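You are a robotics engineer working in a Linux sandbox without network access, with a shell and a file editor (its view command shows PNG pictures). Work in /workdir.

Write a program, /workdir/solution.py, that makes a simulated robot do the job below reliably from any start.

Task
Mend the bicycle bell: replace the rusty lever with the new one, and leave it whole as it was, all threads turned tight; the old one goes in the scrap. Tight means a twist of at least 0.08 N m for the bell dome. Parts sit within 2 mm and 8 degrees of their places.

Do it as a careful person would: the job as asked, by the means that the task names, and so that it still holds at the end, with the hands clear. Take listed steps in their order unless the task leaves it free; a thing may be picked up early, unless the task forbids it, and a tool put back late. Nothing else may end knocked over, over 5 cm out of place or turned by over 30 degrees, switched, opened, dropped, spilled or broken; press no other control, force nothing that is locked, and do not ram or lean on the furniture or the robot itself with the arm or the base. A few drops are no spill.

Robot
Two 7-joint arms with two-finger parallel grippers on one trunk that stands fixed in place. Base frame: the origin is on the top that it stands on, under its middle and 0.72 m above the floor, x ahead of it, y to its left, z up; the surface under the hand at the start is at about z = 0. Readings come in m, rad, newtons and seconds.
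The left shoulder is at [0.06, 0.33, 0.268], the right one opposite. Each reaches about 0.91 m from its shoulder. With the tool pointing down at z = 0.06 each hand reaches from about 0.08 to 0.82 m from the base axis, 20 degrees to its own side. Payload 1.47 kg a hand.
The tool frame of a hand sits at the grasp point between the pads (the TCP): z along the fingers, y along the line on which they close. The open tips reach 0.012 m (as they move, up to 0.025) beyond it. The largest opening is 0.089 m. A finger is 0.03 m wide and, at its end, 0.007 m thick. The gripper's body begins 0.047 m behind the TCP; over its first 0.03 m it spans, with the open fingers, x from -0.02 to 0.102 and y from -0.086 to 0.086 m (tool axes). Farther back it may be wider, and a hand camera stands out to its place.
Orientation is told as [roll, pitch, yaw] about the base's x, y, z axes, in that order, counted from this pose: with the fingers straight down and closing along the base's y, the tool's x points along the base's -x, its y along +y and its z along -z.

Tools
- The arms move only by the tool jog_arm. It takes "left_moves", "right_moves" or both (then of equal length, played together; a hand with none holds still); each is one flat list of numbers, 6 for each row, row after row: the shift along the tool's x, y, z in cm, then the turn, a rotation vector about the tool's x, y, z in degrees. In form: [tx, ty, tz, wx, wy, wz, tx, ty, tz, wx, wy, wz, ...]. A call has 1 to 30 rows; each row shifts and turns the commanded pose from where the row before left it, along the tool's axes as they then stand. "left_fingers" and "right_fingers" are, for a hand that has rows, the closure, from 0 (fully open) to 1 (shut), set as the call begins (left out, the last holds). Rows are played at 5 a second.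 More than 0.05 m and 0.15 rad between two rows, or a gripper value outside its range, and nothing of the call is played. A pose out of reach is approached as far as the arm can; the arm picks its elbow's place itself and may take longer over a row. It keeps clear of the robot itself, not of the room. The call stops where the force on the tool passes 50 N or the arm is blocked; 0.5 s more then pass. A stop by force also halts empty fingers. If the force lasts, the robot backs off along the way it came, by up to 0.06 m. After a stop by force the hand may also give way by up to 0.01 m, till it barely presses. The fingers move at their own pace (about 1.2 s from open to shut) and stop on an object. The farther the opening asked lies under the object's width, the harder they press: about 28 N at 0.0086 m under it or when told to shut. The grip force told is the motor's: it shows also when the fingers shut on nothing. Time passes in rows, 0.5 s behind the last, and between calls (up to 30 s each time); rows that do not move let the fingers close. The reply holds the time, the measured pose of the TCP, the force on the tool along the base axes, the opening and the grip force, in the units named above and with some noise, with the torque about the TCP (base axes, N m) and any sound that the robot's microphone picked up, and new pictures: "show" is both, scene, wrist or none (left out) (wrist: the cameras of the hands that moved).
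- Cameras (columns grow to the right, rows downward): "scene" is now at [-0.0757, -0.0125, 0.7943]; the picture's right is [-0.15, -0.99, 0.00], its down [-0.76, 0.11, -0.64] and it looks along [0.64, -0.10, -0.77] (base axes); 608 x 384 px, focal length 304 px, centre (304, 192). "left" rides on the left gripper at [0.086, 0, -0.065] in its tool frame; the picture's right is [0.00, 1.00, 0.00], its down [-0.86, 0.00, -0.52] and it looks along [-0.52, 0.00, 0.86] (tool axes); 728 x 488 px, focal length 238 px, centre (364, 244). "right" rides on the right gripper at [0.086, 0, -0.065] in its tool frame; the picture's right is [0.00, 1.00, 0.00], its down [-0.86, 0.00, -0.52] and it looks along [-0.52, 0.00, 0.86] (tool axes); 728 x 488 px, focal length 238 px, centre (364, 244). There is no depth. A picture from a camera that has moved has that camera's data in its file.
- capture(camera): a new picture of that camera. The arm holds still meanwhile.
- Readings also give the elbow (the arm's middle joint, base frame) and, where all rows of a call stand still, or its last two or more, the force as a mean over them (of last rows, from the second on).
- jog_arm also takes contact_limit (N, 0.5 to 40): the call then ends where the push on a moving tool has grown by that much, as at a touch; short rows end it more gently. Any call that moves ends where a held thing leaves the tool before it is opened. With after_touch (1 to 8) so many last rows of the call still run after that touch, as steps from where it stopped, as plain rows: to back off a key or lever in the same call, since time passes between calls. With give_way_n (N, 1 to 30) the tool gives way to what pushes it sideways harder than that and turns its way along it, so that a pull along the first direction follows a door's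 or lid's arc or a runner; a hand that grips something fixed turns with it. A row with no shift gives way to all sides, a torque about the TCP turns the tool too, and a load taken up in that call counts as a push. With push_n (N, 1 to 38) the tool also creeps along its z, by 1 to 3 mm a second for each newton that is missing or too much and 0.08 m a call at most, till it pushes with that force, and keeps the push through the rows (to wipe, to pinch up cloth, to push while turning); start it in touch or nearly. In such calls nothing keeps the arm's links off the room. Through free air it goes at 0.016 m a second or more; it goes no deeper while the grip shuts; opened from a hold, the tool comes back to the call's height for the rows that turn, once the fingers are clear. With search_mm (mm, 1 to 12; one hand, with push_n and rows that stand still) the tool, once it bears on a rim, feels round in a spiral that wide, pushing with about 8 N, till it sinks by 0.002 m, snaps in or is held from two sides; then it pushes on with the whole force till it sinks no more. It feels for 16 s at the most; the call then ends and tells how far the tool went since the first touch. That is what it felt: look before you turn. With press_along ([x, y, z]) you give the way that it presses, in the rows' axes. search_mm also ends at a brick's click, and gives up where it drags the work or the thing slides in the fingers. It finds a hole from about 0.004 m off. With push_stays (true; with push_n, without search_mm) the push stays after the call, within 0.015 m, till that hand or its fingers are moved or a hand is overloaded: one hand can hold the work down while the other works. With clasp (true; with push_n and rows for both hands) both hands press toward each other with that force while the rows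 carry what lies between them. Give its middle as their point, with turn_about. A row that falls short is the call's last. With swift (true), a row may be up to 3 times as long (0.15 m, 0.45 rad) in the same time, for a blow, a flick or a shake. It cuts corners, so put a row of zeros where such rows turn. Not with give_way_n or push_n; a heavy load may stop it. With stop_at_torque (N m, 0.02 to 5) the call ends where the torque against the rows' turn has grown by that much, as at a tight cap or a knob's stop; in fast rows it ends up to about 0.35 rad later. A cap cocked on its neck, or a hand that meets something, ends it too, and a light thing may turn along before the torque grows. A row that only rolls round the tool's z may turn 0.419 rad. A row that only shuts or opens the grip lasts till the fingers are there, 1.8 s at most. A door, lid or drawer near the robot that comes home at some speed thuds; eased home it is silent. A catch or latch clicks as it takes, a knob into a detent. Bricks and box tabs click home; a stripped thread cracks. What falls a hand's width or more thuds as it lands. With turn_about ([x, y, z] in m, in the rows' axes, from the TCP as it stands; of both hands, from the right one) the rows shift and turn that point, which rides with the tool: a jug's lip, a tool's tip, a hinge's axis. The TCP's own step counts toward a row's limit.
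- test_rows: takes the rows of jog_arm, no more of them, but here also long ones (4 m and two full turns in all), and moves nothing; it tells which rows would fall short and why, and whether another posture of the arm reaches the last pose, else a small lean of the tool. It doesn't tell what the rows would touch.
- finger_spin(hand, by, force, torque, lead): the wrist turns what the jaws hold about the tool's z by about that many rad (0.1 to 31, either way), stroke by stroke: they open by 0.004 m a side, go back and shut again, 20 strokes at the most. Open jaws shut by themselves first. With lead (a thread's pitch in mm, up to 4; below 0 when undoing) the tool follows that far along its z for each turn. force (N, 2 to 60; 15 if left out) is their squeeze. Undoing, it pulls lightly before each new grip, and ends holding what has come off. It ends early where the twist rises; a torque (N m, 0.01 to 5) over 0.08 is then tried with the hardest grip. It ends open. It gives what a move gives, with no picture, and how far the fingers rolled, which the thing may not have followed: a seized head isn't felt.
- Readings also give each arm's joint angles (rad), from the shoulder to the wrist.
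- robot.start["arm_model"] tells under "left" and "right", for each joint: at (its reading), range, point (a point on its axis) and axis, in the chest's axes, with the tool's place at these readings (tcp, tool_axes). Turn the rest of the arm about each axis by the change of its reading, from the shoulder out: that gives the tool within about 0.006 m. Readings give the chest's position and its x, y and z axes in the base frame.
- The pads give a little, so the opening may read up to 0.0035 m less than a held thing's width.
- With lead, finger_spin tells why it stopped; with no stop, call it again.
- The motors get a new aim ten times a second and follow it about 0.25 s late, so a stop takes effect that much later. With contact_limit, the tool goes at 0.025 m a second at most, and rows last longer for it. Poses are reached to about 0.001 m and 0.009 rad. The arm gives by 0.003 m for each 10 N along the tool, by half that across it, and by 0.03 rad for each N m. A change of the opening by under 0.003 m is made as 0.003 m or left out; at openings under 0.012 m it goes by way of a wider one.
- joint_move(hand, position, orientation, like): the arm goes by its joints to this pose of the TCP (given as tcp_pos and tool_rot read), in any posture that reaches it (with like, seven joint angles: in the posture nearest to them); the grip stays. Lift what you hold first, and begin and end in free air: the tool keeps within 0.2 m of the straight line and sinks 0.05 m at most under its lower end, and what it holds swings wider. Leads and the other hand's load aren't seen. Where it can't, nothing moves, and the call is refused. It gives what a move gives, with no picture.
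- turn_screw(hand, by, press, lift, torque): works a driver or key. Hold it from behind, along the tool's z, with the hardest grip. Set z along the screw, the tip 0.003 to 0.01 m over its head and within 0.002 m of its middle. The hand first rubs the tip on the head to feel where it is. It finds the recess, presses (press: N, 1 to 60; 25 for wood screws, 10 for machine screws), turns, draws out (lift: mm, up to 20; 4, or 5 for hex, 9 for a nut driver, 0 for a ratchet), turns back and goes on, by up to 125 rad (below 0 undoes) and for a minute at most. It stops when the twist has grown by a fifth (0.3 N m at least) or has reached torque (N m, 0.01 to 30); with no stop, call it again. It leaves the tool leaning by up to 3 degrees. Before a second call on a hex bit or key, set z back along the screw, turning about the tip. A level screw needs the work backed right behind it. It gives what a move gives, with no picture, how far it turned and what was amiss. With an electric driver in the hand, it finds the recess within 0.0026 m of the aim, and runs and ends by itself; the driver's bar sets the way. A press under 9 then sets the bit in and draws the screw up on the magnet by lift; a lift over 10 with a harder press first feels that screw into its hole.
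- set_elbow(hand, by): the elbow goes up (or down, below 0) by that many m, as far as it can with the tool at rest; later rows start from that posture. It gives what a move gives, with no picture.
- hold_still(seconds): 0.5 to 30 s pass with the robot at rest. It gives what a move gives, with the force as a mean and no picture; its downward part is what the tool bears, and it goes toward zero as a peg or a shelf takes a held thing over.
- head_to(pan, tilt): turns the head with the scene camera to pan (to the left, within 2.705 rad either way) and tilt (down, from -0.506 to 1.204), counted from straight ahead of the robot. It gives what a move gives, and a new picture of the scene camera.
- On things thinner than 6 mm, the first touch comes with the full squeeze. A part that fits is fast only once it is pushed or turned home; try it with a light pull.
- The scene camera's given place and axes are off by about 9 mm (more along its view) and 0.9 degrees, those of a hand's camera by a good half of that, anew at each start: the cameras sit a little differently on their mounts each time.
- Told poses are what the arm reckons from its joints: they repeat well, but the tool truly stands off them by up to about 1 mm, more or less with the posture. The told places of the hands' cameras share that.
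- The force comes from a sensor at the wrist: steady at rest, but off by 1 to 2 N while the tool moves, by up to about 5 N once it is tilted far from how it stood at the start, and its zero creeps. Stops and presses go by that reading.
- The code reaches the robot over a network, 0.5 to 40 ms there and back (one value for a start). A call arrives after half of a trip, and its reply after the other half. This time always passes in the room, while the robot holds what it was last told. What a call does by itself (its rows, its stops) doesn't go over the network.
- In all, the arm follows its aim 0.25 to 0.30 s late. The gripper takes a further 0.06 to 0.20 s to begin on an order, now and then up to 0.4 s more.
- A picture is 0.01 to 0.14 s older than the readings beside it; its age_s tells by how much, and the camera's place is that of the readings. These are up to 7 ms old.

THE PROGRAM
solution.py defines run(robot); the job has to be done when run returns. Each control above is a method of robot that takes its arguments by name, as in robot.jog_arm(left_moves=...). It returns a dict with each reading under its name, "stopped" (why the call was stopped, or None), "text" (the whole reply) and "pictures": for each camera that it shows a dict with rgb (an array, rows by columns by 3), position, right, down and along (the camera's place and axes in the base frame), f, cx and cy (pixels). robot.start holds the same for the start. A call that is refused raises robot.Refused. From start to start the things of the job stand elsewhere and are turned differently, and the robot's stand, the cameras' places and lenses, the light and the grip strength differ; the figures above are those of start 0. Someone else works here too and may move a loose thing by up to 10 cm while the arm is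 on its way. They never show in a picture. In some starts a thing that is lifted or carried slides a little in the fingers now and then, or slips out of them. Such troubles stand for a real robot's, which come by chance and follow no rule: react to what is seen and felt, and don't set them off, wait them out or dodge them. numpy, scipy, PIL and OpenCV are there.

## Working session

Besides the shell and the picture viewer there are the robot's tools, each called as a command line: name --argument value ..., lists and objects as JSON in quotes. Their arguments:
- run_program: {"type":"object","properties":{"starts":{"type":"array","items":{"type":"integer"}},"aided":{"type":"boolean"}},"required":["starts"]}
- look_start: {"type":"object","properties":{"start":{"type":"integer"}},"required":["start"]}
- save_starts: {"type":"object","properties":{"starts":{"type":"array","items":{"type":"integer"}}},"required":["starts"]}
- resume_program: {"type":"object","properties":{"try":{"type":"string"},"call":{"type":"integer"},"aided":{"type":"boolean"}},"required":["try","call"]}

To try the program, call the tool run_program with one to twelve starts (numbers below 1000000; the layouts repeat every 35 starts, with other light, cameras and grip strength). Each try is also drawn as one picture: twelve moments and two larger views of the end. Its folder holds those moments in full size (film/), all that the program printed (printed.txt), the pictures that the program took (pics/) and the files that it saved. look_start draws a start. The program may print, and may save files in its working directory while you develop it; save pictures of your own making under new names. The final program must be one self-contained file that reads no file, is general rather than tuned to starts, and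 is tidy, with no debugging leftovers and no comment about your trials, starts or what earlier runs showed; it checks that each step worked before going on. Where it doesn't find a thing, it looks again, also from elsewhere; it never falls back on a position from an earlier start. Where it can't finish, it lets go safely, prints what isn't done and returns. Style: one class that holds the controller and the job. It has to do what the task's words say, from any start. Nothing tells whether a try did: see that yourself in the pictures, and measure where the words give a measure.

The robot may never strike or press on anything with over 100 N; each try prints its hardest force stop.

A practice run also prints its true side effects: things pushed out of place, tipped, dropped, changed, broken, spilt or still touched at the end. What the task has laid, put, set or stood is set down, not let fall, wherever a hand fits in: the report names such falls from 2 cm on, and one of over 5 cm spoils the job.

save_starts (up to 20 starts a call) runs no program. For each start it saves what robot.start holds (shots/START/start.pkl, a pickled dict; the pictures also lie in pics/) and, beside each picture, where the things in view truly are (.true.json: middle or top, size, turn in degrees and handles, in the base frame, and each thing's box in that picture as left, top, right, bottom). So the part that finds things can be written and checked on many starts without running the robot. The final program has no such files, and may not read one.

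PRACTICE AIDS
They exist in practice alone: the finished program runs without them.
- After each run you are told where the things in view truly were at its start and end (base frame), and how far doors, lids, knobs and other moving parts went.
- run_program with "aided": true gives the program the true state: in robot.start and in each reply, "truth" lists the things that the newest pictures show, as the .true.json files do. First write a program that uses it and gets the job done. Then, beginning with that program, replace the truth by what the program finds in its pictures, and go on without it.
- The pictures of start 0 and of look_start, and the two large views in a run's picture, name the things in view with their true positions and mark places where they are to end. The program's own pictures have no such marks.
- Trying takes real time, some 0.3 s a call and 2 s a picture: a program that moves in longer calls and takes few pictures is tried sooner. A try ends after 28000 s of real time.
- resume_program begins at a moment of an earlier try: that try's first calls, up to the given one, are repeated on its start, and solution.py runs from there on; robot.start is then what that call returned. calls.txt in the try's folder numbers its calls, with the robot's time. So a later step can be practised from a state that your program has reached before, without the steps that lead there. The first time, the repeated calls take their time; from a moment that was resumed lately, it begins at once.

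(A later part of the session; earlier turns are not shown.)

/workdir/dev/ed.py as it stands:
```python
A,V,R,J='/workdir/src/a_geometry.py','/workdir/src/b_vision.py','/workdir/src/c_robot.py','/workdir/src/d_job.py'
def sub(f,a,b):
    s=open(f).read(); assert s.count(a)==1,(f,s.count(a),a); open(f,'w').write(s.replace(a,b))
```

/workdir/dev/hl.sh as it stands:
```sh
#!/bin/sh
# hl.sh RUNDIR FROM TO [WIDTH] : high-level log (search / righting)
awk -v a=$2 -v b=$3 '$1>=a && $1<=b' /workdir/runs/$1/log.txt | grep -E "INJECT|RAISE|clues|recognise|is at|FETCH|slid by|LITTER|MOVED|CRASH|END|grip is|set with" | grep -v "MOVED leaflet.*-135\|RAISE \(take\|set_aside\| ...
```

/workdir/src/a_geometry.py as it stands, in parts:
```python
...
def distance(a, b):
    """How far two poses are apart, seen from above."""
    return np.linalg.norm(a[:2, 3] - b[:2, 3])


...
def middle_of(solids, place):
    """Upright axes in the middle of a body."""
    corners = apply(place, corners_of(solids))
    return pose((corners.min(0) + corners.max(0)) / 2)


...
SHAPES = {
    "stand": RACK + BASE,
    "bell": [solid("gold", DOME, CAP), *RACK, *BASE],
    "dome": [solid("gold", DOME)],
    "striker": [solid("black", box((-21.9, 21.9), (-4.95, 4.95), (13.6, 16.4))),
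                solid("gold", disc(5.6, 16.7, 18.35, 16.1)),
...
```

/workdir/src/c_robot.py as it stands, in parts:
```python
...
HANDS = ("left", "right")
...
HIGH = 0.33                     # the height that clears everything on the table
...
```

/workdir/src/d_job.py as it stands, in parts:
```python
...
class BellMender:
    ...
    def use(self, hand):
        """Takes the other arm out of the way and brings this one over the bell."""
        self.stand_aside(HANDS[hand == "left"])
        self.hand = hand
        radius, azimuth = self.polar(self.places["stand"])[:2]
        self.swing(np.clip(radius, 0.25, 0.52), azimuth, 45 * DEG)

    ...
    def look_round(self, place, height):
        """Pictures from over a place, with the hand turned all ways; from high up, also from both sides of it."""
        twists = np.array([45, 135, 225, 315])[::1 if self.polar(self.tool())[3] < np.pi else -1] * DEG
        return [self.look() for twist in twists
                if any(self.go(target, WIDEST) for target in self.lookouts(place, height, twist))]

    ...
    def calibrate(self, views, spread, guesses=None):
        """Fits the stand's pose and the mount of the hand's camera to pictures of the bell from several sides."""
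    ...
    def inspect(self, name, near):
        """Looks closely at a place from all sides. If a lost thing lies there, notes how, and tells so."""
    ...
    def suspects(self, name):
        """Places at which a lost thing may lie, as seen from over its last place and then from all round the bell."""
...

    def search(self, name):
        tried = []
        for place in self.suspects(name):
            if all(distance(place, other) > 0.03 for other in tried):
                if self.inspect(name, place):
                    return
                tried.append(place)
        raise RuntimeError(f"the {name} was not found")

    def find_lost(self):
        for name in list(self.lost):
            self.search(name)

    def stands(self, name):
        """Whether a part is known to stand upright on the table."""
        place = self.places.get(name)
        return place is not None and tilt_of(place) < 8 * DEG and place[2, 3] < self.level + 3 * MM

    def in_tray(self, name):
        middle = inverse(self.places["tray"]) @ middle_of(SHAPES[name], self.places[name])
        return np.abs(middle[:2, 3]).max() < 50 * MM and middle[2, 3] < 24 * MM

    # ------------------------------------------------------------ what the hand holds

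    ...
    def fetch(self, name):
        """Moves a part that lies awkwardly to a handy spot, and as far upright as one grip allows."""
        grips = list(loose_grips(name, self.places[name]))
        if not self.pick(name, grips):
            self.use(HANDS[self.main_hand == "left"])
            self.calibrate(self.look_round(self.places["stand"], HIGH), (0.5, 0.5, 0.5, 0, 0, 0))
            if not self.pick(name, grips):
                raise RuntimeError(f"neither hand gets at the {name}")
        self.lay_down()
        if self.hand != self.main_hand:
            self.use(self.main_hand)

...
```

```bash
cd /workdir; cat src/c_robot.py; cat dev/t_moved.py; cat dev/stub.py
```

```text
# ---------------------------------------------------------------- the table top

CELL = 0.01
CELLS = np.stack(np.meshgrid(np.arange(-0.2, 1.1, CELL), np.arange(-1, 1, CELL), indexing="ij"), -1)


def leaflet_likeness(views, place):
    """How well a pose explains the pictures: the face is pale with red drawings, and hides the table."""
    x, z = np.meshgrid(np.arange(-0.2, 0.21, 0.01), np.arange(0.01, 0.26, 0.01))
    face = apply(place, np.stack([x, -0.097 + 0.57 * z, z], -1))
    pale, red, table = (np.any([shows(view, colour, face) for view in views], 0).mean()
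                        for colour in ("cream", "red", "table"))
    return pale * min(red / 0.01, 1) * (1 - table) ** 4


def find_leaflet(views, bare, stand):
    """The pose of the leaflet that faces the stand, by its footprint in the bare table; None if it is not seen."""
    grid = np.stack(np.meshgrid(*[np.arange(-28, 29) * CELL] * 2, indexing="ij"), -1)
    best, found = 0.08, None
    for yaw in np.arange(0, 360, 3) * DEG:
        x, y = np.moveaxis(grid @ turn(z=yaw)[:2, :2], -1, 0)
        front, depth = np.abs(x) < 0.21, np.abs(y + 0.047) < 0.05
        zones = (front & depth, front & (np.abs(y + 0.112) < 0.015), depth & (np.abs(np.abs(x) - 0.225) < 0.015))
        under, before, beside = (cv2.filter2D(bare.astype(np.float32), -1, zone / zone.sum()) for zone in zones)
        x, y = np.moveaxis((stand[:2, 3] - CELLS) @ turn(z=yaw)[:2, :2], -1, 0)
        scores = (1 - under) ** 2 * before * (0.5 + beside) / 1.5 * (np.abs(x) < -1.5 * y) * (np.hypot(x, y) < 0.6)
        for row, column in np.argwhere((scores == cv2.dilate(scores, np.ones((15, 15)))) & (scores > 0.25)):
            place = shift(*CELLS[row, column], stand[2, 3]) @ turn(z=yaw)
            score = scores[row, column] * leaflet_likeness(views, place)
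            if score > best:
                best, found = score, place
    if found is None:
        return None
    fits = [fit(views, SHAPES["leaflet"], found @ at(x), (20, 5, 0, 0, 0, 2), reaches=(20, 10, 5, 3))
            for x in (0, -25, 25)]
    return max(fits, key=lambda result: result[1])[0]


def table_top(bare, points):
    """The largest patch of bare table, and the lines that bound it together with some other points."""
    labels = cv2.connectedComponents(cv2.morphologyEx(bare.astype(np.uint8), cv2.MORPH_OPEN, np.ones((3, 3))))[1]
    patch = labels == np.bincount(labels[labels > 0]).argmax()
    return patch, ConvexHull(np.vstack([CELLS[patch], points])).equations


def is_littered(view, spot, bodies):
    """Whether a picture shows something on the table round a spot, other than the bodies."""
    grid = np.array([(x, y, 0) for x, y in product(range(-44, 45, 2), repeat=2) if np.hypot(x, y) < 45])
    points = apply(spot, grid * MM)
    pixels = project(view, points)
    hidden = cv2.dilate(paint(view, [*bodies, *view.covers], (0, 0), view.size), np.ones((9, 9)))
    seen = inside(view, pixels)
    column, row = pixels[seen].round().astype(int).T
    return np.sum((hidden[row, column] == 0) & ~shows(view, "table", points[seen])) > 30


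# ---------------------------------------------------------------- the robot's shape

HANDS = ("left", "right")
WIDEST = 0.089
FINGER = 15 * MM
UPPER_ARM, FOREARM, WRIST_BACK, WRIST_SIDE = 0.298, 0.351, 0.247, 0.076
PALM = box((-33, 33), (-55, 55), (-58, -45))


def tip_reach(opening):
    """How far the fingertips stand out beyond the TCP."""
    return np.interp(opening, [0, 0.008, 0.02, 0.04, 0.058, 0.07, WIDEST],
                     [24.6, 25.5, 25.7, 24.6, 21.9, 19.1, 12.6]) * MM


def finger_corners(opening, slack=0.0):
    """The eight corners, in mm and tool axes, of each finger and of its linkage."""
    half, tip, side = opening / 2 / MM - slack, tip_reach(opening) / MM + slack, FINGER / MM + slack
    finger = ((half, half + 7 + 2 * slack, tip), (half, half + 14 + 2 * slack, tip - 45))
    linkage = ((half, half + 22, tip - 45), (0, 55 + 0.7 * half, -70))
    return [[(x, sign * y, z) for x in (-side, side) for inner, outer, z in levels for y in (inner, outer)]
            for levels in (finger, linkage) for sign in (-1, 1)]


def hand_points(opening):
    """Points that fill the fingers, the gripper's body and its camera, in tool axes."""
    body = box((-58, 40), (-70, 70), (-85, -170))
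    camera = [(x, y, z) for front, z in ((82, -47), (120, -95)) for x in (-20, front) for y in (-45, 45)]
    return np.concatenate([FILL @ corners for corners in [*finger_corners(opening), body, camera]]) * MM


def arm_points(shoulder, tool):
    """Points along an arm with its elbow up, from the shoulder to the gripper; None beyond its reach."""
    back = tool[:3, 3] - WRIST_BACK * tool[:3, 2]
    away = (back - shoulder) * [1, 1, 0]
    away -= (away @ tool[:3, 2]) * tool[:3, 2]
    wrist = back - WRIST_SIDE * away / np.linalg.norm(away)
    length = np.linalg.norm(wrist - shoulder)
    if not 0.14 < length < 0.635:
        return None
    along = (wrist - shoulder) / length
    upward = np.array([0, 0, 1]) - along[2] * along
    share = (UPPER_ARM ** 2 + length ** 2 - FOREARM ** 2) / (2 * length)
    elbow = shoulder + share * along + np.sqrt(UPPER_ARM ** 2 - share ** 2) * upward / np.linalg.norm(upward)
    joints = [shoulder, elbow, wrist, back, (back + tool[:3, 3]) / 2]
    return np.concatenate([np.linspace(a, b, 8) for a, b in zip(joints, joints[1:])])


def wrist_stretched(shoulder, tool):
    """Whether the hand leans out so far that it comes in line with the forearm, where the wrist flips over."""
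    away = tool[:2, 3] - shoulder[:2]
    radius = np.linalg.norm(away)
    return tool[:2, 2] @ away / radius > np.sin(np.interp(radius, [0.55, 0.8], [33, 47]) * DEG)


def to_polar(shoulder, tool):
    """A tool pose as radius, azimuth and height about a shoulder, twist, roll and pitch.

    The twist runs from 0 to a full turn, as the last joint does, which cannot pass 0.
    """
    x, y = tool[:2, 3] - shoulder[:2]
    azimuth = np.arctan2(y, x)
    local = turn(z=-azimuth) @ tool @ DOWN
    lean = lean_of(local[:3, 2])
    twist = yaw_of(turn(*-lean) @ local) % (2 * np.pi)
    return np.array([np.hypot(x, y), azimuth, tool[2, 3], twist, *apply(turn(z=-twist), lean)[:2]])


def from_polar(shoulder, radius, azimuth, height, twist, *lean):
    return shift(*shoulder[:2], height) @ turn(z=azimuth) @ shift(radius) @ turn(z=twist) @ turn(*lean) @ DOWN


def sweep(start, end, height, bow):
    """Polar poses in small steps at a height from over one to over another, bowed up and toward an easy reach."""
    change = end - start
    shifts = (np.hypot(change[0], change[1] * max(start[0], end[0])) + 4 * bow) / 0.03
    turns = (abs(change[1] + change[3]) + np.hypot(*change[4:])) / 0.12
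    places = np.linspace(start, end, int(max(shifts, turns)) + 2)
    arch = np.sin(np.linspace(0, np.pi, len(places)))
    places[:, 0] += arch * np.clip(0.45 - places[:, 0], -bow, bow)
    places[:, 2] = height + 0.7 * bow * arch
    return places


def outward(lean, twist):
    """The roll and the pitch with which the fingers point away from the shoulder."""
    return apply(turn(z=-twist), (0, -lean, 0))[:2]


# ---------------------------------------------------------------- the parts of the bell

# seat: its pose in the stand; tips: where the fingertips take it; width: the opening that holds it;
# pin: how high over its seat it meets its pin; period: the turn after which it looks the same, 0 if round;
# pinches: pairs of points by which it can be held.
Part = namedtuple("Part", "seat tips width pin period pinches")

# tool: the tool's pose in the part; width: the opening expected on the part; least: the least that counts as a hold;
# opening, shut: the openings that are asked for to come at the part and to hold it.
Grip = namedtuple("Grip", "tool width least opening shut")

LEVER = Part(PIVOT, at(30, 0, 4.3), 7 * MM, 8 * MM, 360 * DEG,
             [((28, -3.5, 7), (28, 3.5, 7)), ((28, 0, 0), (28, 0, 14)), ((36, 0, 7), (-19.1, 12.4, 1.2))])
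PARTS = {"dome": Part(CAP, at(z=2.8), 57 * MM, 6 * MM, 0, [((0, -28.5, 5), (0, 28.5, 5))]),
         "striker": Part(POST, at(-6, 0, 11.3, 180), 10.8 * MM, 24.9 * MM, 180 * DEG,
                         [((0, -5.4, 12), (0, 5.4, 12)), ((-21.9, 0, 14.5), (21.9, 0, 14.5))]),
         "gear": Part(AXLE, at(-4, 0, 4), 19.6 * MM, 10.4 * MM, 0, [((0, -9.8, 7.2), (0, 9.8, 7.2))]),
         "rusty lever": LEVER,
         "new lever": LEVER}

# The directions in a thing that may point up when it lies at rest.
UP, UNDER = (0, 0, 1), (0, 0, -1)
LEVER_RESTS = [UP, (0, 1, 0), (-0.31, -0.95, 0), (0.29, 0, -0.96), (0, -0.56, -0.83)]
RESTS = {"dome": [UP, UNDER],
         "striker": [UP, UNDER, (0, 1, 0.11), (-0.63, 0, 0.78)],
         "gear": [UP, UNDER, (0.68, 0, 0.73), (1, 0, 0)],
         "rusty lever": LEVER_RESTS,
         "new lever": LEVER_RESTS,
         "tray": [UP]}

DOME_TOP = 96.6 * MM            # over the table
TRAY_FLOOR = 4 * MM
PLAY = 11 * MM                  # by which the fingers open wider than a part
ROOM = {"leaflet": 25 * MM}     # the distance that is kept from a thing, where it is more than usual
BACK = shift(z=-0.045)          # from where the tool comes at a loose part
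LIFT = 0.035                    # how high a part is carried over where it is to go
HOVER = 0.06                    # how high the tool waits over the bell and the tray
HIGH = 0.33                     # the height that clears everything on the table
STROKE = 45 * DEG               # how far the hand turns to either side as it works the thread
RESERVE = 5 * DEG               # of the thread, left unused before its hard stop
TIGHT = 0.115                   # N m, safely over the 0.08 that is asked
CAUGHT = 0.2                    # N m, at the end of a stroke that should have run freely
ATTEMPTS = 10                   # for each step of the job


def grip_of(tool, width, firm=True):
    least = width - 3 * MM if firm else 3 * MM
    return Grip(tool, width, least, width + PLAY, max(least - 7 * MM, 0))


def fitting_grips(name):
    """The grips, in a part's axes, with which it goes in and out of the bell; the best first."""
    part, grips = PARTS[name], []
    for yaw, pitch in product((0, np.pi), (0,) if name == "dome" else (0, -6 * DEG, 6 * DEG)):
        tips = part.tips @ turn(z=yaw) @ shift(z=FINGER * abs(np.sin(pitch))) @ DOWN @ turn(y=pitch)
        grips.append(grip_of(tips @ shift(z=-tip_reach(part.width)), part.width))
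    return grips


def spins(name):
    """The turns about its axis that leave a part as it is; the smallest first."""
    step = round(PARTS[name].period / DEG) or 30
    return [at(yaw=yaw) for yaw in sorted(range(0, 360, step), key=lambda yaw: abs(wrap(yaw, 360)))]


def turned_like(name, place, other):
    """Of the poses in which a part looks the same, the one that is turned most like another pose."""
    angle, period = difference(place, other)[5], PARTS[name].period
    return place @ turn(z=angle - (wrap(angle, period) if period else 0))


def gear_way_round(views, place):
    """The gear's pose with its ends told apart: the brightness ripples round its pinion, but not round its hub."""
    angles, votes = np.linspace(0, 2 * np.pi, 72, endpoint=False), 0
    for view in views:
        sight = apply(inverse(place), view.camera[:3, 3])
        ring = np.stack([3.9 * np.cos(angles), 3.9 * np.sin(angles), np.full(72, 12.1 * (sight[2] > 0))], 1)
        pixels = project(view, apply(place, ring * MM))[None].astype(np.float32)
        ripple = np.abs(np.fft.rfft(cv2.remap(view.rgb, pixels, None, cv2.INTER_CUBIC)[0].mean(1)))[9:11].max() / 36
        if abs(sight[2]) > 0.5 * np.linalg.norm(sight):
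            votes += np.tanh(np.log(ripple / 5 + 1e-6)) * np.sign(sight[2])
    return place @ at(z=12.1) @ DOWN if votes > 0 else place


def setting_pitch(name, held, width):
    """The pitch at which the hand sets a part down best, upright and from no height, and how bad that is."""
    pitches = np.arange(-42, 73) * DEG
    ups = np.array([np.sin(pitches), 0 * pitches, -np.cos(pitches)])
    tilts = np.arccos(np.clip(held[:3, 2] @ ups, -1, 1))
    falls = (apply(held, corners_of(SHAPES[name])) @ ups).min(0) - (hand_points(width) @ ups).min(0)
    costs = (tilts + 0.1 * np.abs(pitches)) / DEG + (np.maximum(falls, 0) / (6 * MM)) ** 2
    return pitches[costs.argmin()], costs.min()


def pinch_grips(name, place, ends):
    """Cost, tool pose and width of each grip on two points of a part that keeps off the rest of it and the ground."""
    x, y, z = ends[1] - ends[0]
    width, corners = np.hypot(x, y), apply(place, corners_of(SHAPES[name]))
    if abs(z) > 0.4 * width:
        return
    tip, hand = tip_reach(width), hand_points(width)
    for side, pitch, aside in product((1, -1), (0, 15, -15, 30, -30, -42, 45, 58, 68), (0, 4, -4, 8, -8, 11, -11)):
        tool = pose(ends.mean(0)) @ turn(z=np.arctan2(-side * x, side * y)) @ DOWN @ turn(y=pitch * DEG)
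        tool = tool @ shift(aside * MM, 0, -tip)
        across, _, along = apply(inverse(tool), ends).T
        room = (apply(tool, hand)[:, 2].min() - corners[:, 2].min() - 0.8 * MM) / np.cos(pitch * DEG)
        hold = min(5 * MM, tip + room - along.max())
        tool = tool @ shift(z=along.max() + hold - tip)
        x_off, y_off, depth = apply(inverse(tool), corners).T
        in_the_way = (np.abs(x_off) < FINGER + MM) & (np.abs(y_off) > width / 2 + 2 * MM) & (depth < tip + MM)
        if hold > 1.8 * MM and np.abs(across).max() < 12 * MM and not in_the_way.any():
            cost = setting_pitch(name, inverse(tool) @ place, width)[1] - 2 * hold / MM
            yield cost + 0.1 * abs(pitch) + 0.2 * abs(aside), inverse(place) @ tool, width


def span_of(corners, direction):
    """Where two faces that close along a level direction meet a body, as points straight across from each other."""
    along = corners @ direction
    middle = np.mean([corners[np.abs(along - end) < 0.5 * MM].mean(0) for end in (along.min(), along.max())], 0)
    return middle + np.outer((-0.5, 0.5), direction) * np.ptp(along)


def loose_grips(name, place):
    """The grips, in a part's axes, that take it however it lies.

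    Those come first that can set it down most upright, and those last that just close on its outermost points.
    """
    lean, corners = lean_of(place[2, :3]), apply(place, corners_of(SHAPES[name]))
    facing = place @ turn(z=np.arctan2(-lean[0], lean[1]) * (PARTS[name].period == 0))
    firm = [apply(facing @ spin, np.array(ends) * MM)
            for spin in spins(name) if spin[0, 0] > -0.1 for ends in PARTS[name].pinches]
    rough = [span_of(corners, at(yaw=yaw)[:3, 0]) for yaw in range(0, 180, 20)]
    for pinches in (firm, rough):
        rated = sorted((grip for ends in pinches for grip in pinch_grips(name, place, ends)), key=lambda grip: grip[0])
        yield from (grip_of(tool, width, pinches is firm) for _, tool, width in rated)
exec(open('/workdir/dev/stub.py').read())
import re,sys,time
runs={}
for f in sorted(glob.glob('/workdir/runs/0[34][0569]_start*/log.txt')):
    run=f.split('/')[3]; lay=int(run.split('start')[1])%35
    c=[int(l.split()[0]) for l in open(f) if l.strip().endswith('INSTALL new lever')]
    if c and os.path.exists('/workdir/runs/%s/m%04d.pkl'%(run,c[0])): runs[lay]=(run,c[0])
rng=np.random.default_rng(int(sys.argv[1]))
class Done(Exception): pass
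def stop(*a): raise Done
for lay in [int(x) for x in sys.argv[2:]] or sorted(runs):
    if lay not in runs: print(lay,'no run'); continue
    out=[]
    for k in range(8):
        m=revived(*runs[lay]); n='new lever'; p=m.places.pop(n); c=middle_of(SHAPES[n],p); a=(k*45+rng.uniform(0,45))*DEG
        q=shift(*(rng.uniform(.07,.1)*np.array([np.cos(a),np.sin(a)])))@c@turn(z=rng.uniform(-.6,.6))@inverse(c)@p
        pts=apply(q,corners_of(SHAPES[n]))
        if any(gap(pts,so,pl)<.005 for so,pl in m.bodies()) or not m.over_table(pts) or min(distance(q,pose(s)) for s in m.shoulders.values())<.1: continue
        def use(h):
            m.hand=h; r,az=m.polar(m.places['stand'])[:2]; m.put(from_polar(m.shoulders[h],np.clip(r,.25,.52),az,HIGH+.03,45*DEG),.03)
        use(m.main_hand); m.look=lambda: distance(m.tool(),q)
        v=m.look_round(middle_of(SHAPES[n],q),.08); m.places[n]=q; m.confirm=stop; how=None
        try:
            how='direct'; m.pick(n,m.good_grips(n),spins(n)); g=list(loose_grips(n,q))
            how='loose'; m.pick(n,g); how='other'; use(HANDS[m.main_hand=='left']); m.pick(n,g); how='NONE'
        except Done: pass
        if how in('NONE',) or len(v)<3 or max(v)>.09: out.append('%s(%.0f,%.0f) v%d %s'%(how,*(q[:2,3]*1000),len(v),np.round(v,2)))
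        else: out.append(how[0])
    print(lay,*out,flush=True)
exec(open('/workdir/dev/vw.py').read()); exec(open('/workdir/src/d_job.py').read())
class Stub:
    Refused=KeyError
    def __init__(s): s.start=pickle.load(open(sorted(glob.glob('/workdir/shots/*/start.pkl'))[0],'rb')); s.tests=0
    def test_rows(s,**k): s.tests+=1; return {'text':'every row is in reach'}
def mender(v):
    m=BellMender(Stub()); m.hand=m.main_hand=v.hand; m.places=dict(v.places); m.seated=set(v.seated); m.level=v.level
    m.seats={n:v.places['stand']@p.seat for n,p in PARTS.items()}; m.state=dict(m.state); m.bare[:]=True
    def put(T,w=None):
        m.state[m.hand+'_tcp_pos']=T[:3,3]; m.state[m.hand+'_tool_rot']=Rotation.from_matrix((T@DOWN)[:3,:3]).as_euler('xyz')
        if w is not None: m.state[m.hand+'_grip_width']=w
    put(v.tool,v.width); m.put=put; m.follow=lambda path,o: put(path[-1],o)
    return m
def revived(run,call):
    d=pickle.load(open('/workdir/runs/%s/m%04d.pkl'%(run,call),'rb'))
    m=BellMender.__new__(BellMender); m.__dict__.update(d); m.robot=Stub(); m.grip=d['grip'] and grip_of(*d['grip'][:2])
    def put(T,w=None):
        m.state[m.hand+'_tcp_pos']=T[:3,3]; m.state[m.hand+'_tool_rot']=Rotation.from_matrix((T@DOWN)[:3,:3]).as_euler('xyz')
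        if w is not None: m.state[m.hand+'_grip_width']=w
    m.put=put; m.follow=lambda path,o: put(path[-1],o)
    return m
```

```bash
cd /workdir; cat > /tmp/e1.py <<'EOF'
exec(open('/workdir/dev/ed.py').read())
sub(J,'''    def search(self, name):
        tried = []
        for place in self.suspects(name):
            if all(distance(place, other) > 0.03 for other in tried):
                if self.inspect(name, place):
                    return
                tried.append(place)
        raise RuntimeError(f"the {name} was not found")

    def find_lost(self):
        for name in list(self.lost):
            self.search(name)
''','''    def search(self, name):
        """Inspects the places at which a lost thing may lie. Tells whether it is found."""
        tried = []
        for place in self.suspects(name):
            if all(distance(place, other) > 0.03 for other in tried):
                if self.inspect(name, place):
                    return True
                tried.append(place)
        return False

    def call_other_hand(self):
        """Brings the other hand over the bell in place of the main one, and measures how its camera sits."""
        self.use(HANDS[self.main_hand == "left"])
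        self.calibrate(self.look_round(self.places["stand"], HIGH), (0.5, 0.5, 0.5, 0, 0, 0))

    def find_lost(self):
        for name in list(self.lost):
            if not self.search(name):
                self.call_other_hand()
                if not self.search(name):
                    raise RuntimeError(f"the {name} was not found")
                self.use(self.main_hand)
''')
sub(J,'''            self.use(HANDS[self.main_hand == "left"])
            self.calibrate(self.look_round(self.places["stand"], HIGH), (0.5, 0.5, 0.5, 0, 0, 0))
            if not self.pick''','''            self.call_other_hand()
            if not self.pick''')
EOF
python3 /tmp/e1.py; awk 'length>120{print FILENAME": "FNR}' src/*.py; cat dev/debug.py; cat dev/x_slip.py
```

```text
# ======== dev only
import pickle, time, traceback, functools
LOG = open('log.txt', 'w', buffering=1)
G = SimpleNamespace(truth={}, n=0, calls=0, depth=0, me=None, t=0, quiet=False)
CAP_CALLS = 1100
def log(*a): print('%4d %6.1f' % (G.calls, G.t), ' ' * G.depth, *a, file=LOG)
def P(m):
    if m is None: return 'None'
    r = Rotation.from_matrix(m[:3, :3]); tilt = np.degrees(np.arccos(np.clip(abs(m[2, 2]), -1, 1)))
    return '(%.1f %.1f %.1f y%.1f t%.1f)' % (*(m[:3, 3] * 1000), np.degrees(yaw_of(m if m[2, 2] > 0 else m @ DOWN)), tilt)
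def N(v): return '[' + ' '.join('%.1f' % x for x in np.array(v) * np.repeat([1000, 1 / DEG], 3)) + ']'
TN = {'dome': 'bell dome', 'gear': 'double gear', 'tray': 'scrap', 'stand': 'bell dome'}
def TR(name):
    t = G.truth.get(TN.get(name, name))
    return '' if t is None else 'TRUE %s y%s t%s' % (t.get('centre'), t['yaw'], t.get('tilt'))
def ELB(o, h):
    a = arm_points(G.me.shoulders[h], pose(o[h + '_tcp_pos'], Rotation.from_euler('xyz', o[h + '_tool_rot']).as_matrix()) @ DOWN)
    return -1 if a is None else 1000 * np.linalg.norm(a[7] - o[h + '_elbow'])
class Spy:
    def __init__(s, r): s.r = r; s.start = r.start; s.Refused = r.Refused; s.note(r.start)
    def note(s, o):
        for t in (o.get('truth') or []) if not isinstance(o.get('truth'), dict) else o['truth'].get('things', []): s.one(t)
    def one(s, t):
        n = t['name']
        if n == 'leaflet' and t['yaw'] == 180 or 'centre' not in t: return
        o = G.truth.get(n); G.truth[n] = t; m = G.me
        if o and m and n != TN.get(m.load, m.load):
            d = np.linalg.norm(np.subtract(o['centre'], t['centre'])); a = abs(wrap(o['yaw'] - t['yaw'], 360))
            if (d > .0025 or a > 2.5 or abs(o['tilt'] - t['tilt']) > 3) and not (n == 'bell dome' and d < .004): log('  MOVED', n, o['centre'], o['yaw'], o['tilt'], '->', t['centre'], t['yaw'], t['tilt'])
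    def __getattr__(s, k):
        def f(**a):
            G.calls += 1
            if G.calls > CAP_CALLS: raise KeyError('too many calls')
            try: o = getattr(s.r, k)(**a)
            except s.r.Refused as e: log('REFUSED', k, e); raise
            s.note(o); G.t = o.get('time', G.t); h = G.me.hand
            if k == 'test_rows':
                if 'every row is in reach' not in o['text']: log('  ~', o['text'][:200].replace('\n', ' '))
            elif k not in ('capture', 'head_to'):
                extra = [x.replace('the force on the tool', 'F') for x in o['text'].split('\n') if not x.startswith(('left', 'right', 'time', 'chest', 'head'))]
                n = len(a.get(h + '_moves', [])) // 6
                log('  .', h[0], k[:5], n, {x: (round(y, 2) if isinstance(y, float) else y) for x, y in a.items() if not x.endswith('moves') and x not in ('press_along', 'like', 'position', 'orientation', 'hand')} or '',
                    P(pose(o[h + '_tcp_pos'], Rotation.from_euler('xyz', o[h + '_tool_rot']).as_matrix())), 'F', np.round(o[h + '_ft_force'], 1), 'Tz', o[h + '_ft_torque'][2], 'w%.1f' % (o[h + '_grip_width'] * 1000), 'el %.0f' % ELB(o, h), (' '.join(extra))[:230], TR(G.me.load) if G.me.load else '')
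            return o
        return f
_fit = fit
NOM = pose((.086, 0, -.065), Rotation.from_matrix(np.array([[0, 1, 0], [-.857, 0, -.515], [-.515, 0, .857]]).T).as_matrix())
def fit(views, solids, place, spread, *a, **k):
    o = _fit(views, solids, place, spread, *a, **k); mount = k.get('mount')
    if len(views) == 1 and any(solids is SHAPES[n] for n in ('bell', 'stand')) or G.quiet: return o
    name = [n for n, s in SHAPES.items() if s is solids] or ['base']
    log('  fit', name[0], 'v%d' % getattr(views[-1], 'n', -1), 'share %.2f' % o[1], P(o[0]), 'moved', N(difference(place, o[0])), '' if mount is None else 'mount ' + N(difference(NOM, o[2])), TR(name[0]))
    return o
_recognise = recognise
def recognise(views, solids, *a, **k):
    G.quiet = True
    try: o = _recognise(views, solids, *a, **k)
    finally: G.quiet = False
    log('  recognise', [v.n for v in views], '%.2f' % o[0], P(o[1])); return o
_clues = BellMender.clues
def clues(self, name, *a):
    o = _clues(self, name, *a); u = []
    for c in o:
        if all(distance(c[1], x[1]) > .04 for x in u): u.append(c)
    log('  clues', name, *['%.2f%s' % (c[0], P(c[1])) for c in u[:3]], TR(name)); return o
BellMender.clues = clues
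_litter = is_littered
def is_littered(*a):
    o = _litter(*a)
    if o: log('  LITTERED')
    return o
_look = BellMender.look
def look(self):
    v = _look(self); v.n = G.n; G.n += 1
    cv2.imwrite('v%03d.jpg' % v.n, v.rgb[..., ::-1].astype("uint8"), [cv2.IMWRITE_JPEG_QUALITY, 97, cv2.IMWRITE_JPEG_SAMPLING_FACTOR, cv2.IMWRITE_JPEG_SAMPLING_FACTOR_444])
    pickle.dump(dict(carrier=v.carrier, mount=self.mounts[self.hand], elbow=self.state[self.hand + '_elbow'], camera=v.camera, focal=v.focal, centre=v.centre, tool=self.tool(), width=self.width(), places=dict(self.places), load=self.load, held=self.held, truth=dict(G.truth), level=self.level, hand=self.hand, seated=set(self.seated)), open('v%03d.pkl' % v.n, 'wb'))
    pickle.dump({k: x for k, x in self.__dict__.items() if k not in ('robot', 'state', 'grip')} | {'grip': self.grip and tuple(self.grip), 'state': {k: x for k, x in self.state.items() if k not in ('pictures', 'truth')}}, open('m%04d.pkl' % G.calls, 'wb'))
    log('  look v%d' % v.n); return v
BellMender.look = look
def traced(name):
    f = getattr(BellMender, name)
    @functools.wraps(f)
    def g(self, *a, **k):
        log(name.upper(), *[x for x in a if isinstance(x, (str, float, int))]); G.depth += 1
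        try:
            h0 = self.held
            o = f(self, *a, **k)
            if name == 'has_slid' and o: log('slid by', N(difference(h0, self.held)), TR(self.load))
            if name == 'inspect' and o: log('is at', P(self.places[a[0]]), 'tilt %.0f' % (tilt_of(self.places[a[0]]) / DEG), 'mid', P(middle_of(SHAPES[a[0]], self.places[a[0]])), a[0] in self.seated, TR(a[0]))
            if isinstance(o, (bool, float, np.bool_, np.floating)): log('->', name, o)
            if name == 'survey':
                for n, p in self.places.items(): log('place', n, P(p), TR(n))
            if name == 'slip_on': log('seat error', N(difference(a[1], self.tool() @ self.held)))
            if name == 'measure_load': log('held vs grip', N(difference(inverse(self.grip.tool), self.held)))
            return o
        except RuntimeError as e: log('RAISE', name, e); raise
        finally: G.depth -= 1
    setattr(BellMender, name, g)
for _n in 'survey find_bell use feel_dome locate search inspect confirm has_slid measure_load close_on let_go pick lay_down tip_over reach_spot reach_tray fetch take reach_seat unscrew screw_on tighten slip_on install straighten set_aside scrap screw_down recover give_up look_with_head'.split():
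    if hasattr(BellMender, _n): traced(_n)
_init = BellMender.__init__
def init(self, robot): G.me = self; _init(self, robot)
BellMender.__init__ = init
_run = run
def run(robot):
    t0 = time.time()
    try: _run(Spy(robot))
    except Exception as e: log('CRASH', traceback.format_exc()); print('CRASH', repr(e))
    log('END real %.0f s cpu %.0f' % (time.time() - t0, time.process_time()))

def restored(robot, run, call):
    r = Spy(robot); d = pickle.load(open('/workdir/runs/%s/m%04d.pkl' % (run, call), 'rb'))
    m = BellMender.__new__(BellMender); G.me = m; m.__dict__.update(d); m.robot = r; m.grip = d['grip'] and Grip(*d['grip']); G.calls = call
    return m

# ---- dev: make the hand lose its load at some random moments
F = SimpleNamespace(rng=None, plan={}, count={})
_follow = BellMender.follow
def follow(self, path, opening):
    if F.rng is None:
        F.rng = np.random.default_rng(int(self.robot.start['pictures']['scene']['rgb'].astype('int64').sum()) + SEED)
        carries = [('dome', 0), ('striker', 0), ('gear', 0), ('rusty lever', 0), ('new lever', 0), ('gear', 1), ('striker', 1), ('dome', 1)]
        F.plan = {carries[i] for i in F.rng.choice(8, DROPS, replace=False)}; log('PLAN', F.plan)
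    key = (self.load, int(self.load != 'new lever' and 'new lever' in self.seated))
    if self.load and key in F.plan:
        F.plan.discard(key); k = int(F.rng.integers(1, len(path))) if len(path) > 1 else 1
        _follow(self, path[:k], opening)
        name, self.load = self.load, None
        log('INJECT', name, P(self.tool() @ self.held)); print('INJECT', name)
        self.jog(self.rows(path[k:k + 2] or [self.tool()]), opening=self.grip.opening + .005)
        self.stay(2); self.load = name
        self.stay(opening=self.grip.shut)
    _follow(self, path, opening)
BellMender.follow = follow
SEED, DROPS = 1, 3
```

```bash
cd /workdir; cat > /tmp/e2.py <<'EOF'
s=open('/workdir/dev/t_moved.py').read()
s=s.replace("v=m.look_round(middle_of(SHAPES[n],q),.08); m.places[n]=q;","v=m.look_round(middle_of(SHAPES[n],q),.08); use(HANDS[m.main_hand=='left']); v2=m.look_round(middle_of(SHAPES[n],q),.08); use(m.main_hand); m.places[n]=q;")
s=s.replace("'%s(%.0f,%.0f) v%d %s'%(how,*(q[:2,3]*1000),len(v),np.round(v,2))","'%s(%.0f,%.0f) v%d %s other %s'%(how,*(q[:2,3]*1000),len(v),np.round(v,2),np.round(v2,2))")
open('/workdir/dev/t_moved.py','w').write(s)
EOF
python3 /tmp/e2.py; nproc; for s in 1 2 3; do python3 dev/t_moved.py $s 27 6 2 & done; wait; sh dev/hl.sh runs/040_start89 0 700 | grep -v "^$" | head -150
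```

```text
2
27 other(623,-68) v4 [0.12 0.12 0.12 0.12] other [0.01 0.01 0.01 0.01] o o other(542,-150) v4 [0.12 0.12 0.12 0.12] other [0.01 0.01 0.01 0.01] other(583,-133) v4 [0.12 0.12 0.12 0.12] other [0.01 0.01 0.01 0.01] other(622,-70) v4 [0.12 0.12 0.12 0.12] other [0.01 0.01 0.01 0.01]
27 other(633,-28) v4 [0.12 0.12 0.12 0.12] other [0.01 0.01 0.01 0.01] o o other(513,-137) v4 [0.12 0.12 0.12 0.12] other [0.01 0.01 0.01 0.01] other(558,-149) v4 [0.12 0.12 0.12 0.12] other [0.01 0.01 0.01 0.01] other(620,-119) v4 [0.13 0.13 0.13 0.13] other [0.01 0.01 0.01 0.01]
27 other(624,-57) v4 [0.12 0.12 0.12 0.12] other [0.01 0.01 0.01 0.01] o o l o other(517,-167) v4 [0.12 0.12 0.12 0.12] other [0.01 0.01 0.01 0.01] other(566,-141) v4 [0.12 0.12 0.12 0.12] other [0.01 0.01 0.01 0.01] other(636,-109) v0 [] other [0.01 0.01 0.01 0.01]
6 l d d d o other(733,138) v4 [0.12 0.12 0.12 0.12] other [0.04 0.04 0.04 0.04]
6 l l d d o o
2 l d d d d d d
6 o d l o o
2 l d d d d d d d
2 d d l d d d d dawk: fatal: cannot open file `/workdir/runs/runs/040_start89/log.txt' for reading: No such file or directory
```

```bash
cd /workdir; cat dev/hl.sh dev/lg.sh; sh dev/hl.sh 040_start89 0 700 | cut -c1-190 | grep -n -E "RAISE|INSTALL|SET_ASIDE|SCRAP|SCREW_DOWN|MOVED|RECOVER" | head -60
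```

```text
#!/bin/sh
# hl.sh RUNDIR FROM TO [WIDTH] : high-level log (search / righting)
awk -v a=$2 -v b=$3 '$1>=a && $1<=b' /workdir/runs/$1/log.txt | grep -E "INJECT|RAISE|clues|recognise|is at|FETCH|slid by|LITTER|MOVED|CRASH|END|grip is|set with" | grep -v "MOVED leaflet.*-135\|RAISE \(take\|set_aside\|install\|scrap\|screw_down\|lay_down\|pick\|fetch\) " | sed -E "s/  */ /g; s/^ ?([0-9]+) [0-9.]+/\1/; s/\.[0-9]\b//g; s/, /,/g" | cut -c1-${4:-150}
#!/bin/sh
# lg.sh RUNDIR FROM TO [WIDTH] : condensed log
awk -v a=$2 -v b=$3 '$1>=a && $1<=b' /workdir/runs/$1/log.txt | grep -v 'MOVED leaflet.*-135' | sed -E "s/right joints allow[^]]*\]//; s/  */ /g; s/(right|left)_fingers/f/; s/contact_limit/cl/; s/stop_at_torque/sat/; s/ jog_a//; s/'//g; s/stopped in row/STOP/; s/\((right|left) hand\)//; s/: F changed by as much.*got//; s/ el -?[0-9]+ / /; s/\[ /[/; s/ \]/]/" | cut -c1-${4:-170}
3:90 MOVED bell dome [0.55,-0.07,0.086] 5 0 -> [0.55,-0.07,0.09] 5 0
4:110 RAISE reach_spot the striker slipped out of the fingers
226:397 MOVED striker [0.28,-0.18,0.011] -146 7 -> [0.28,-0.179,0.009] -146 0
233:512 RAISE slip_on the new lever does not go onto its pin
```

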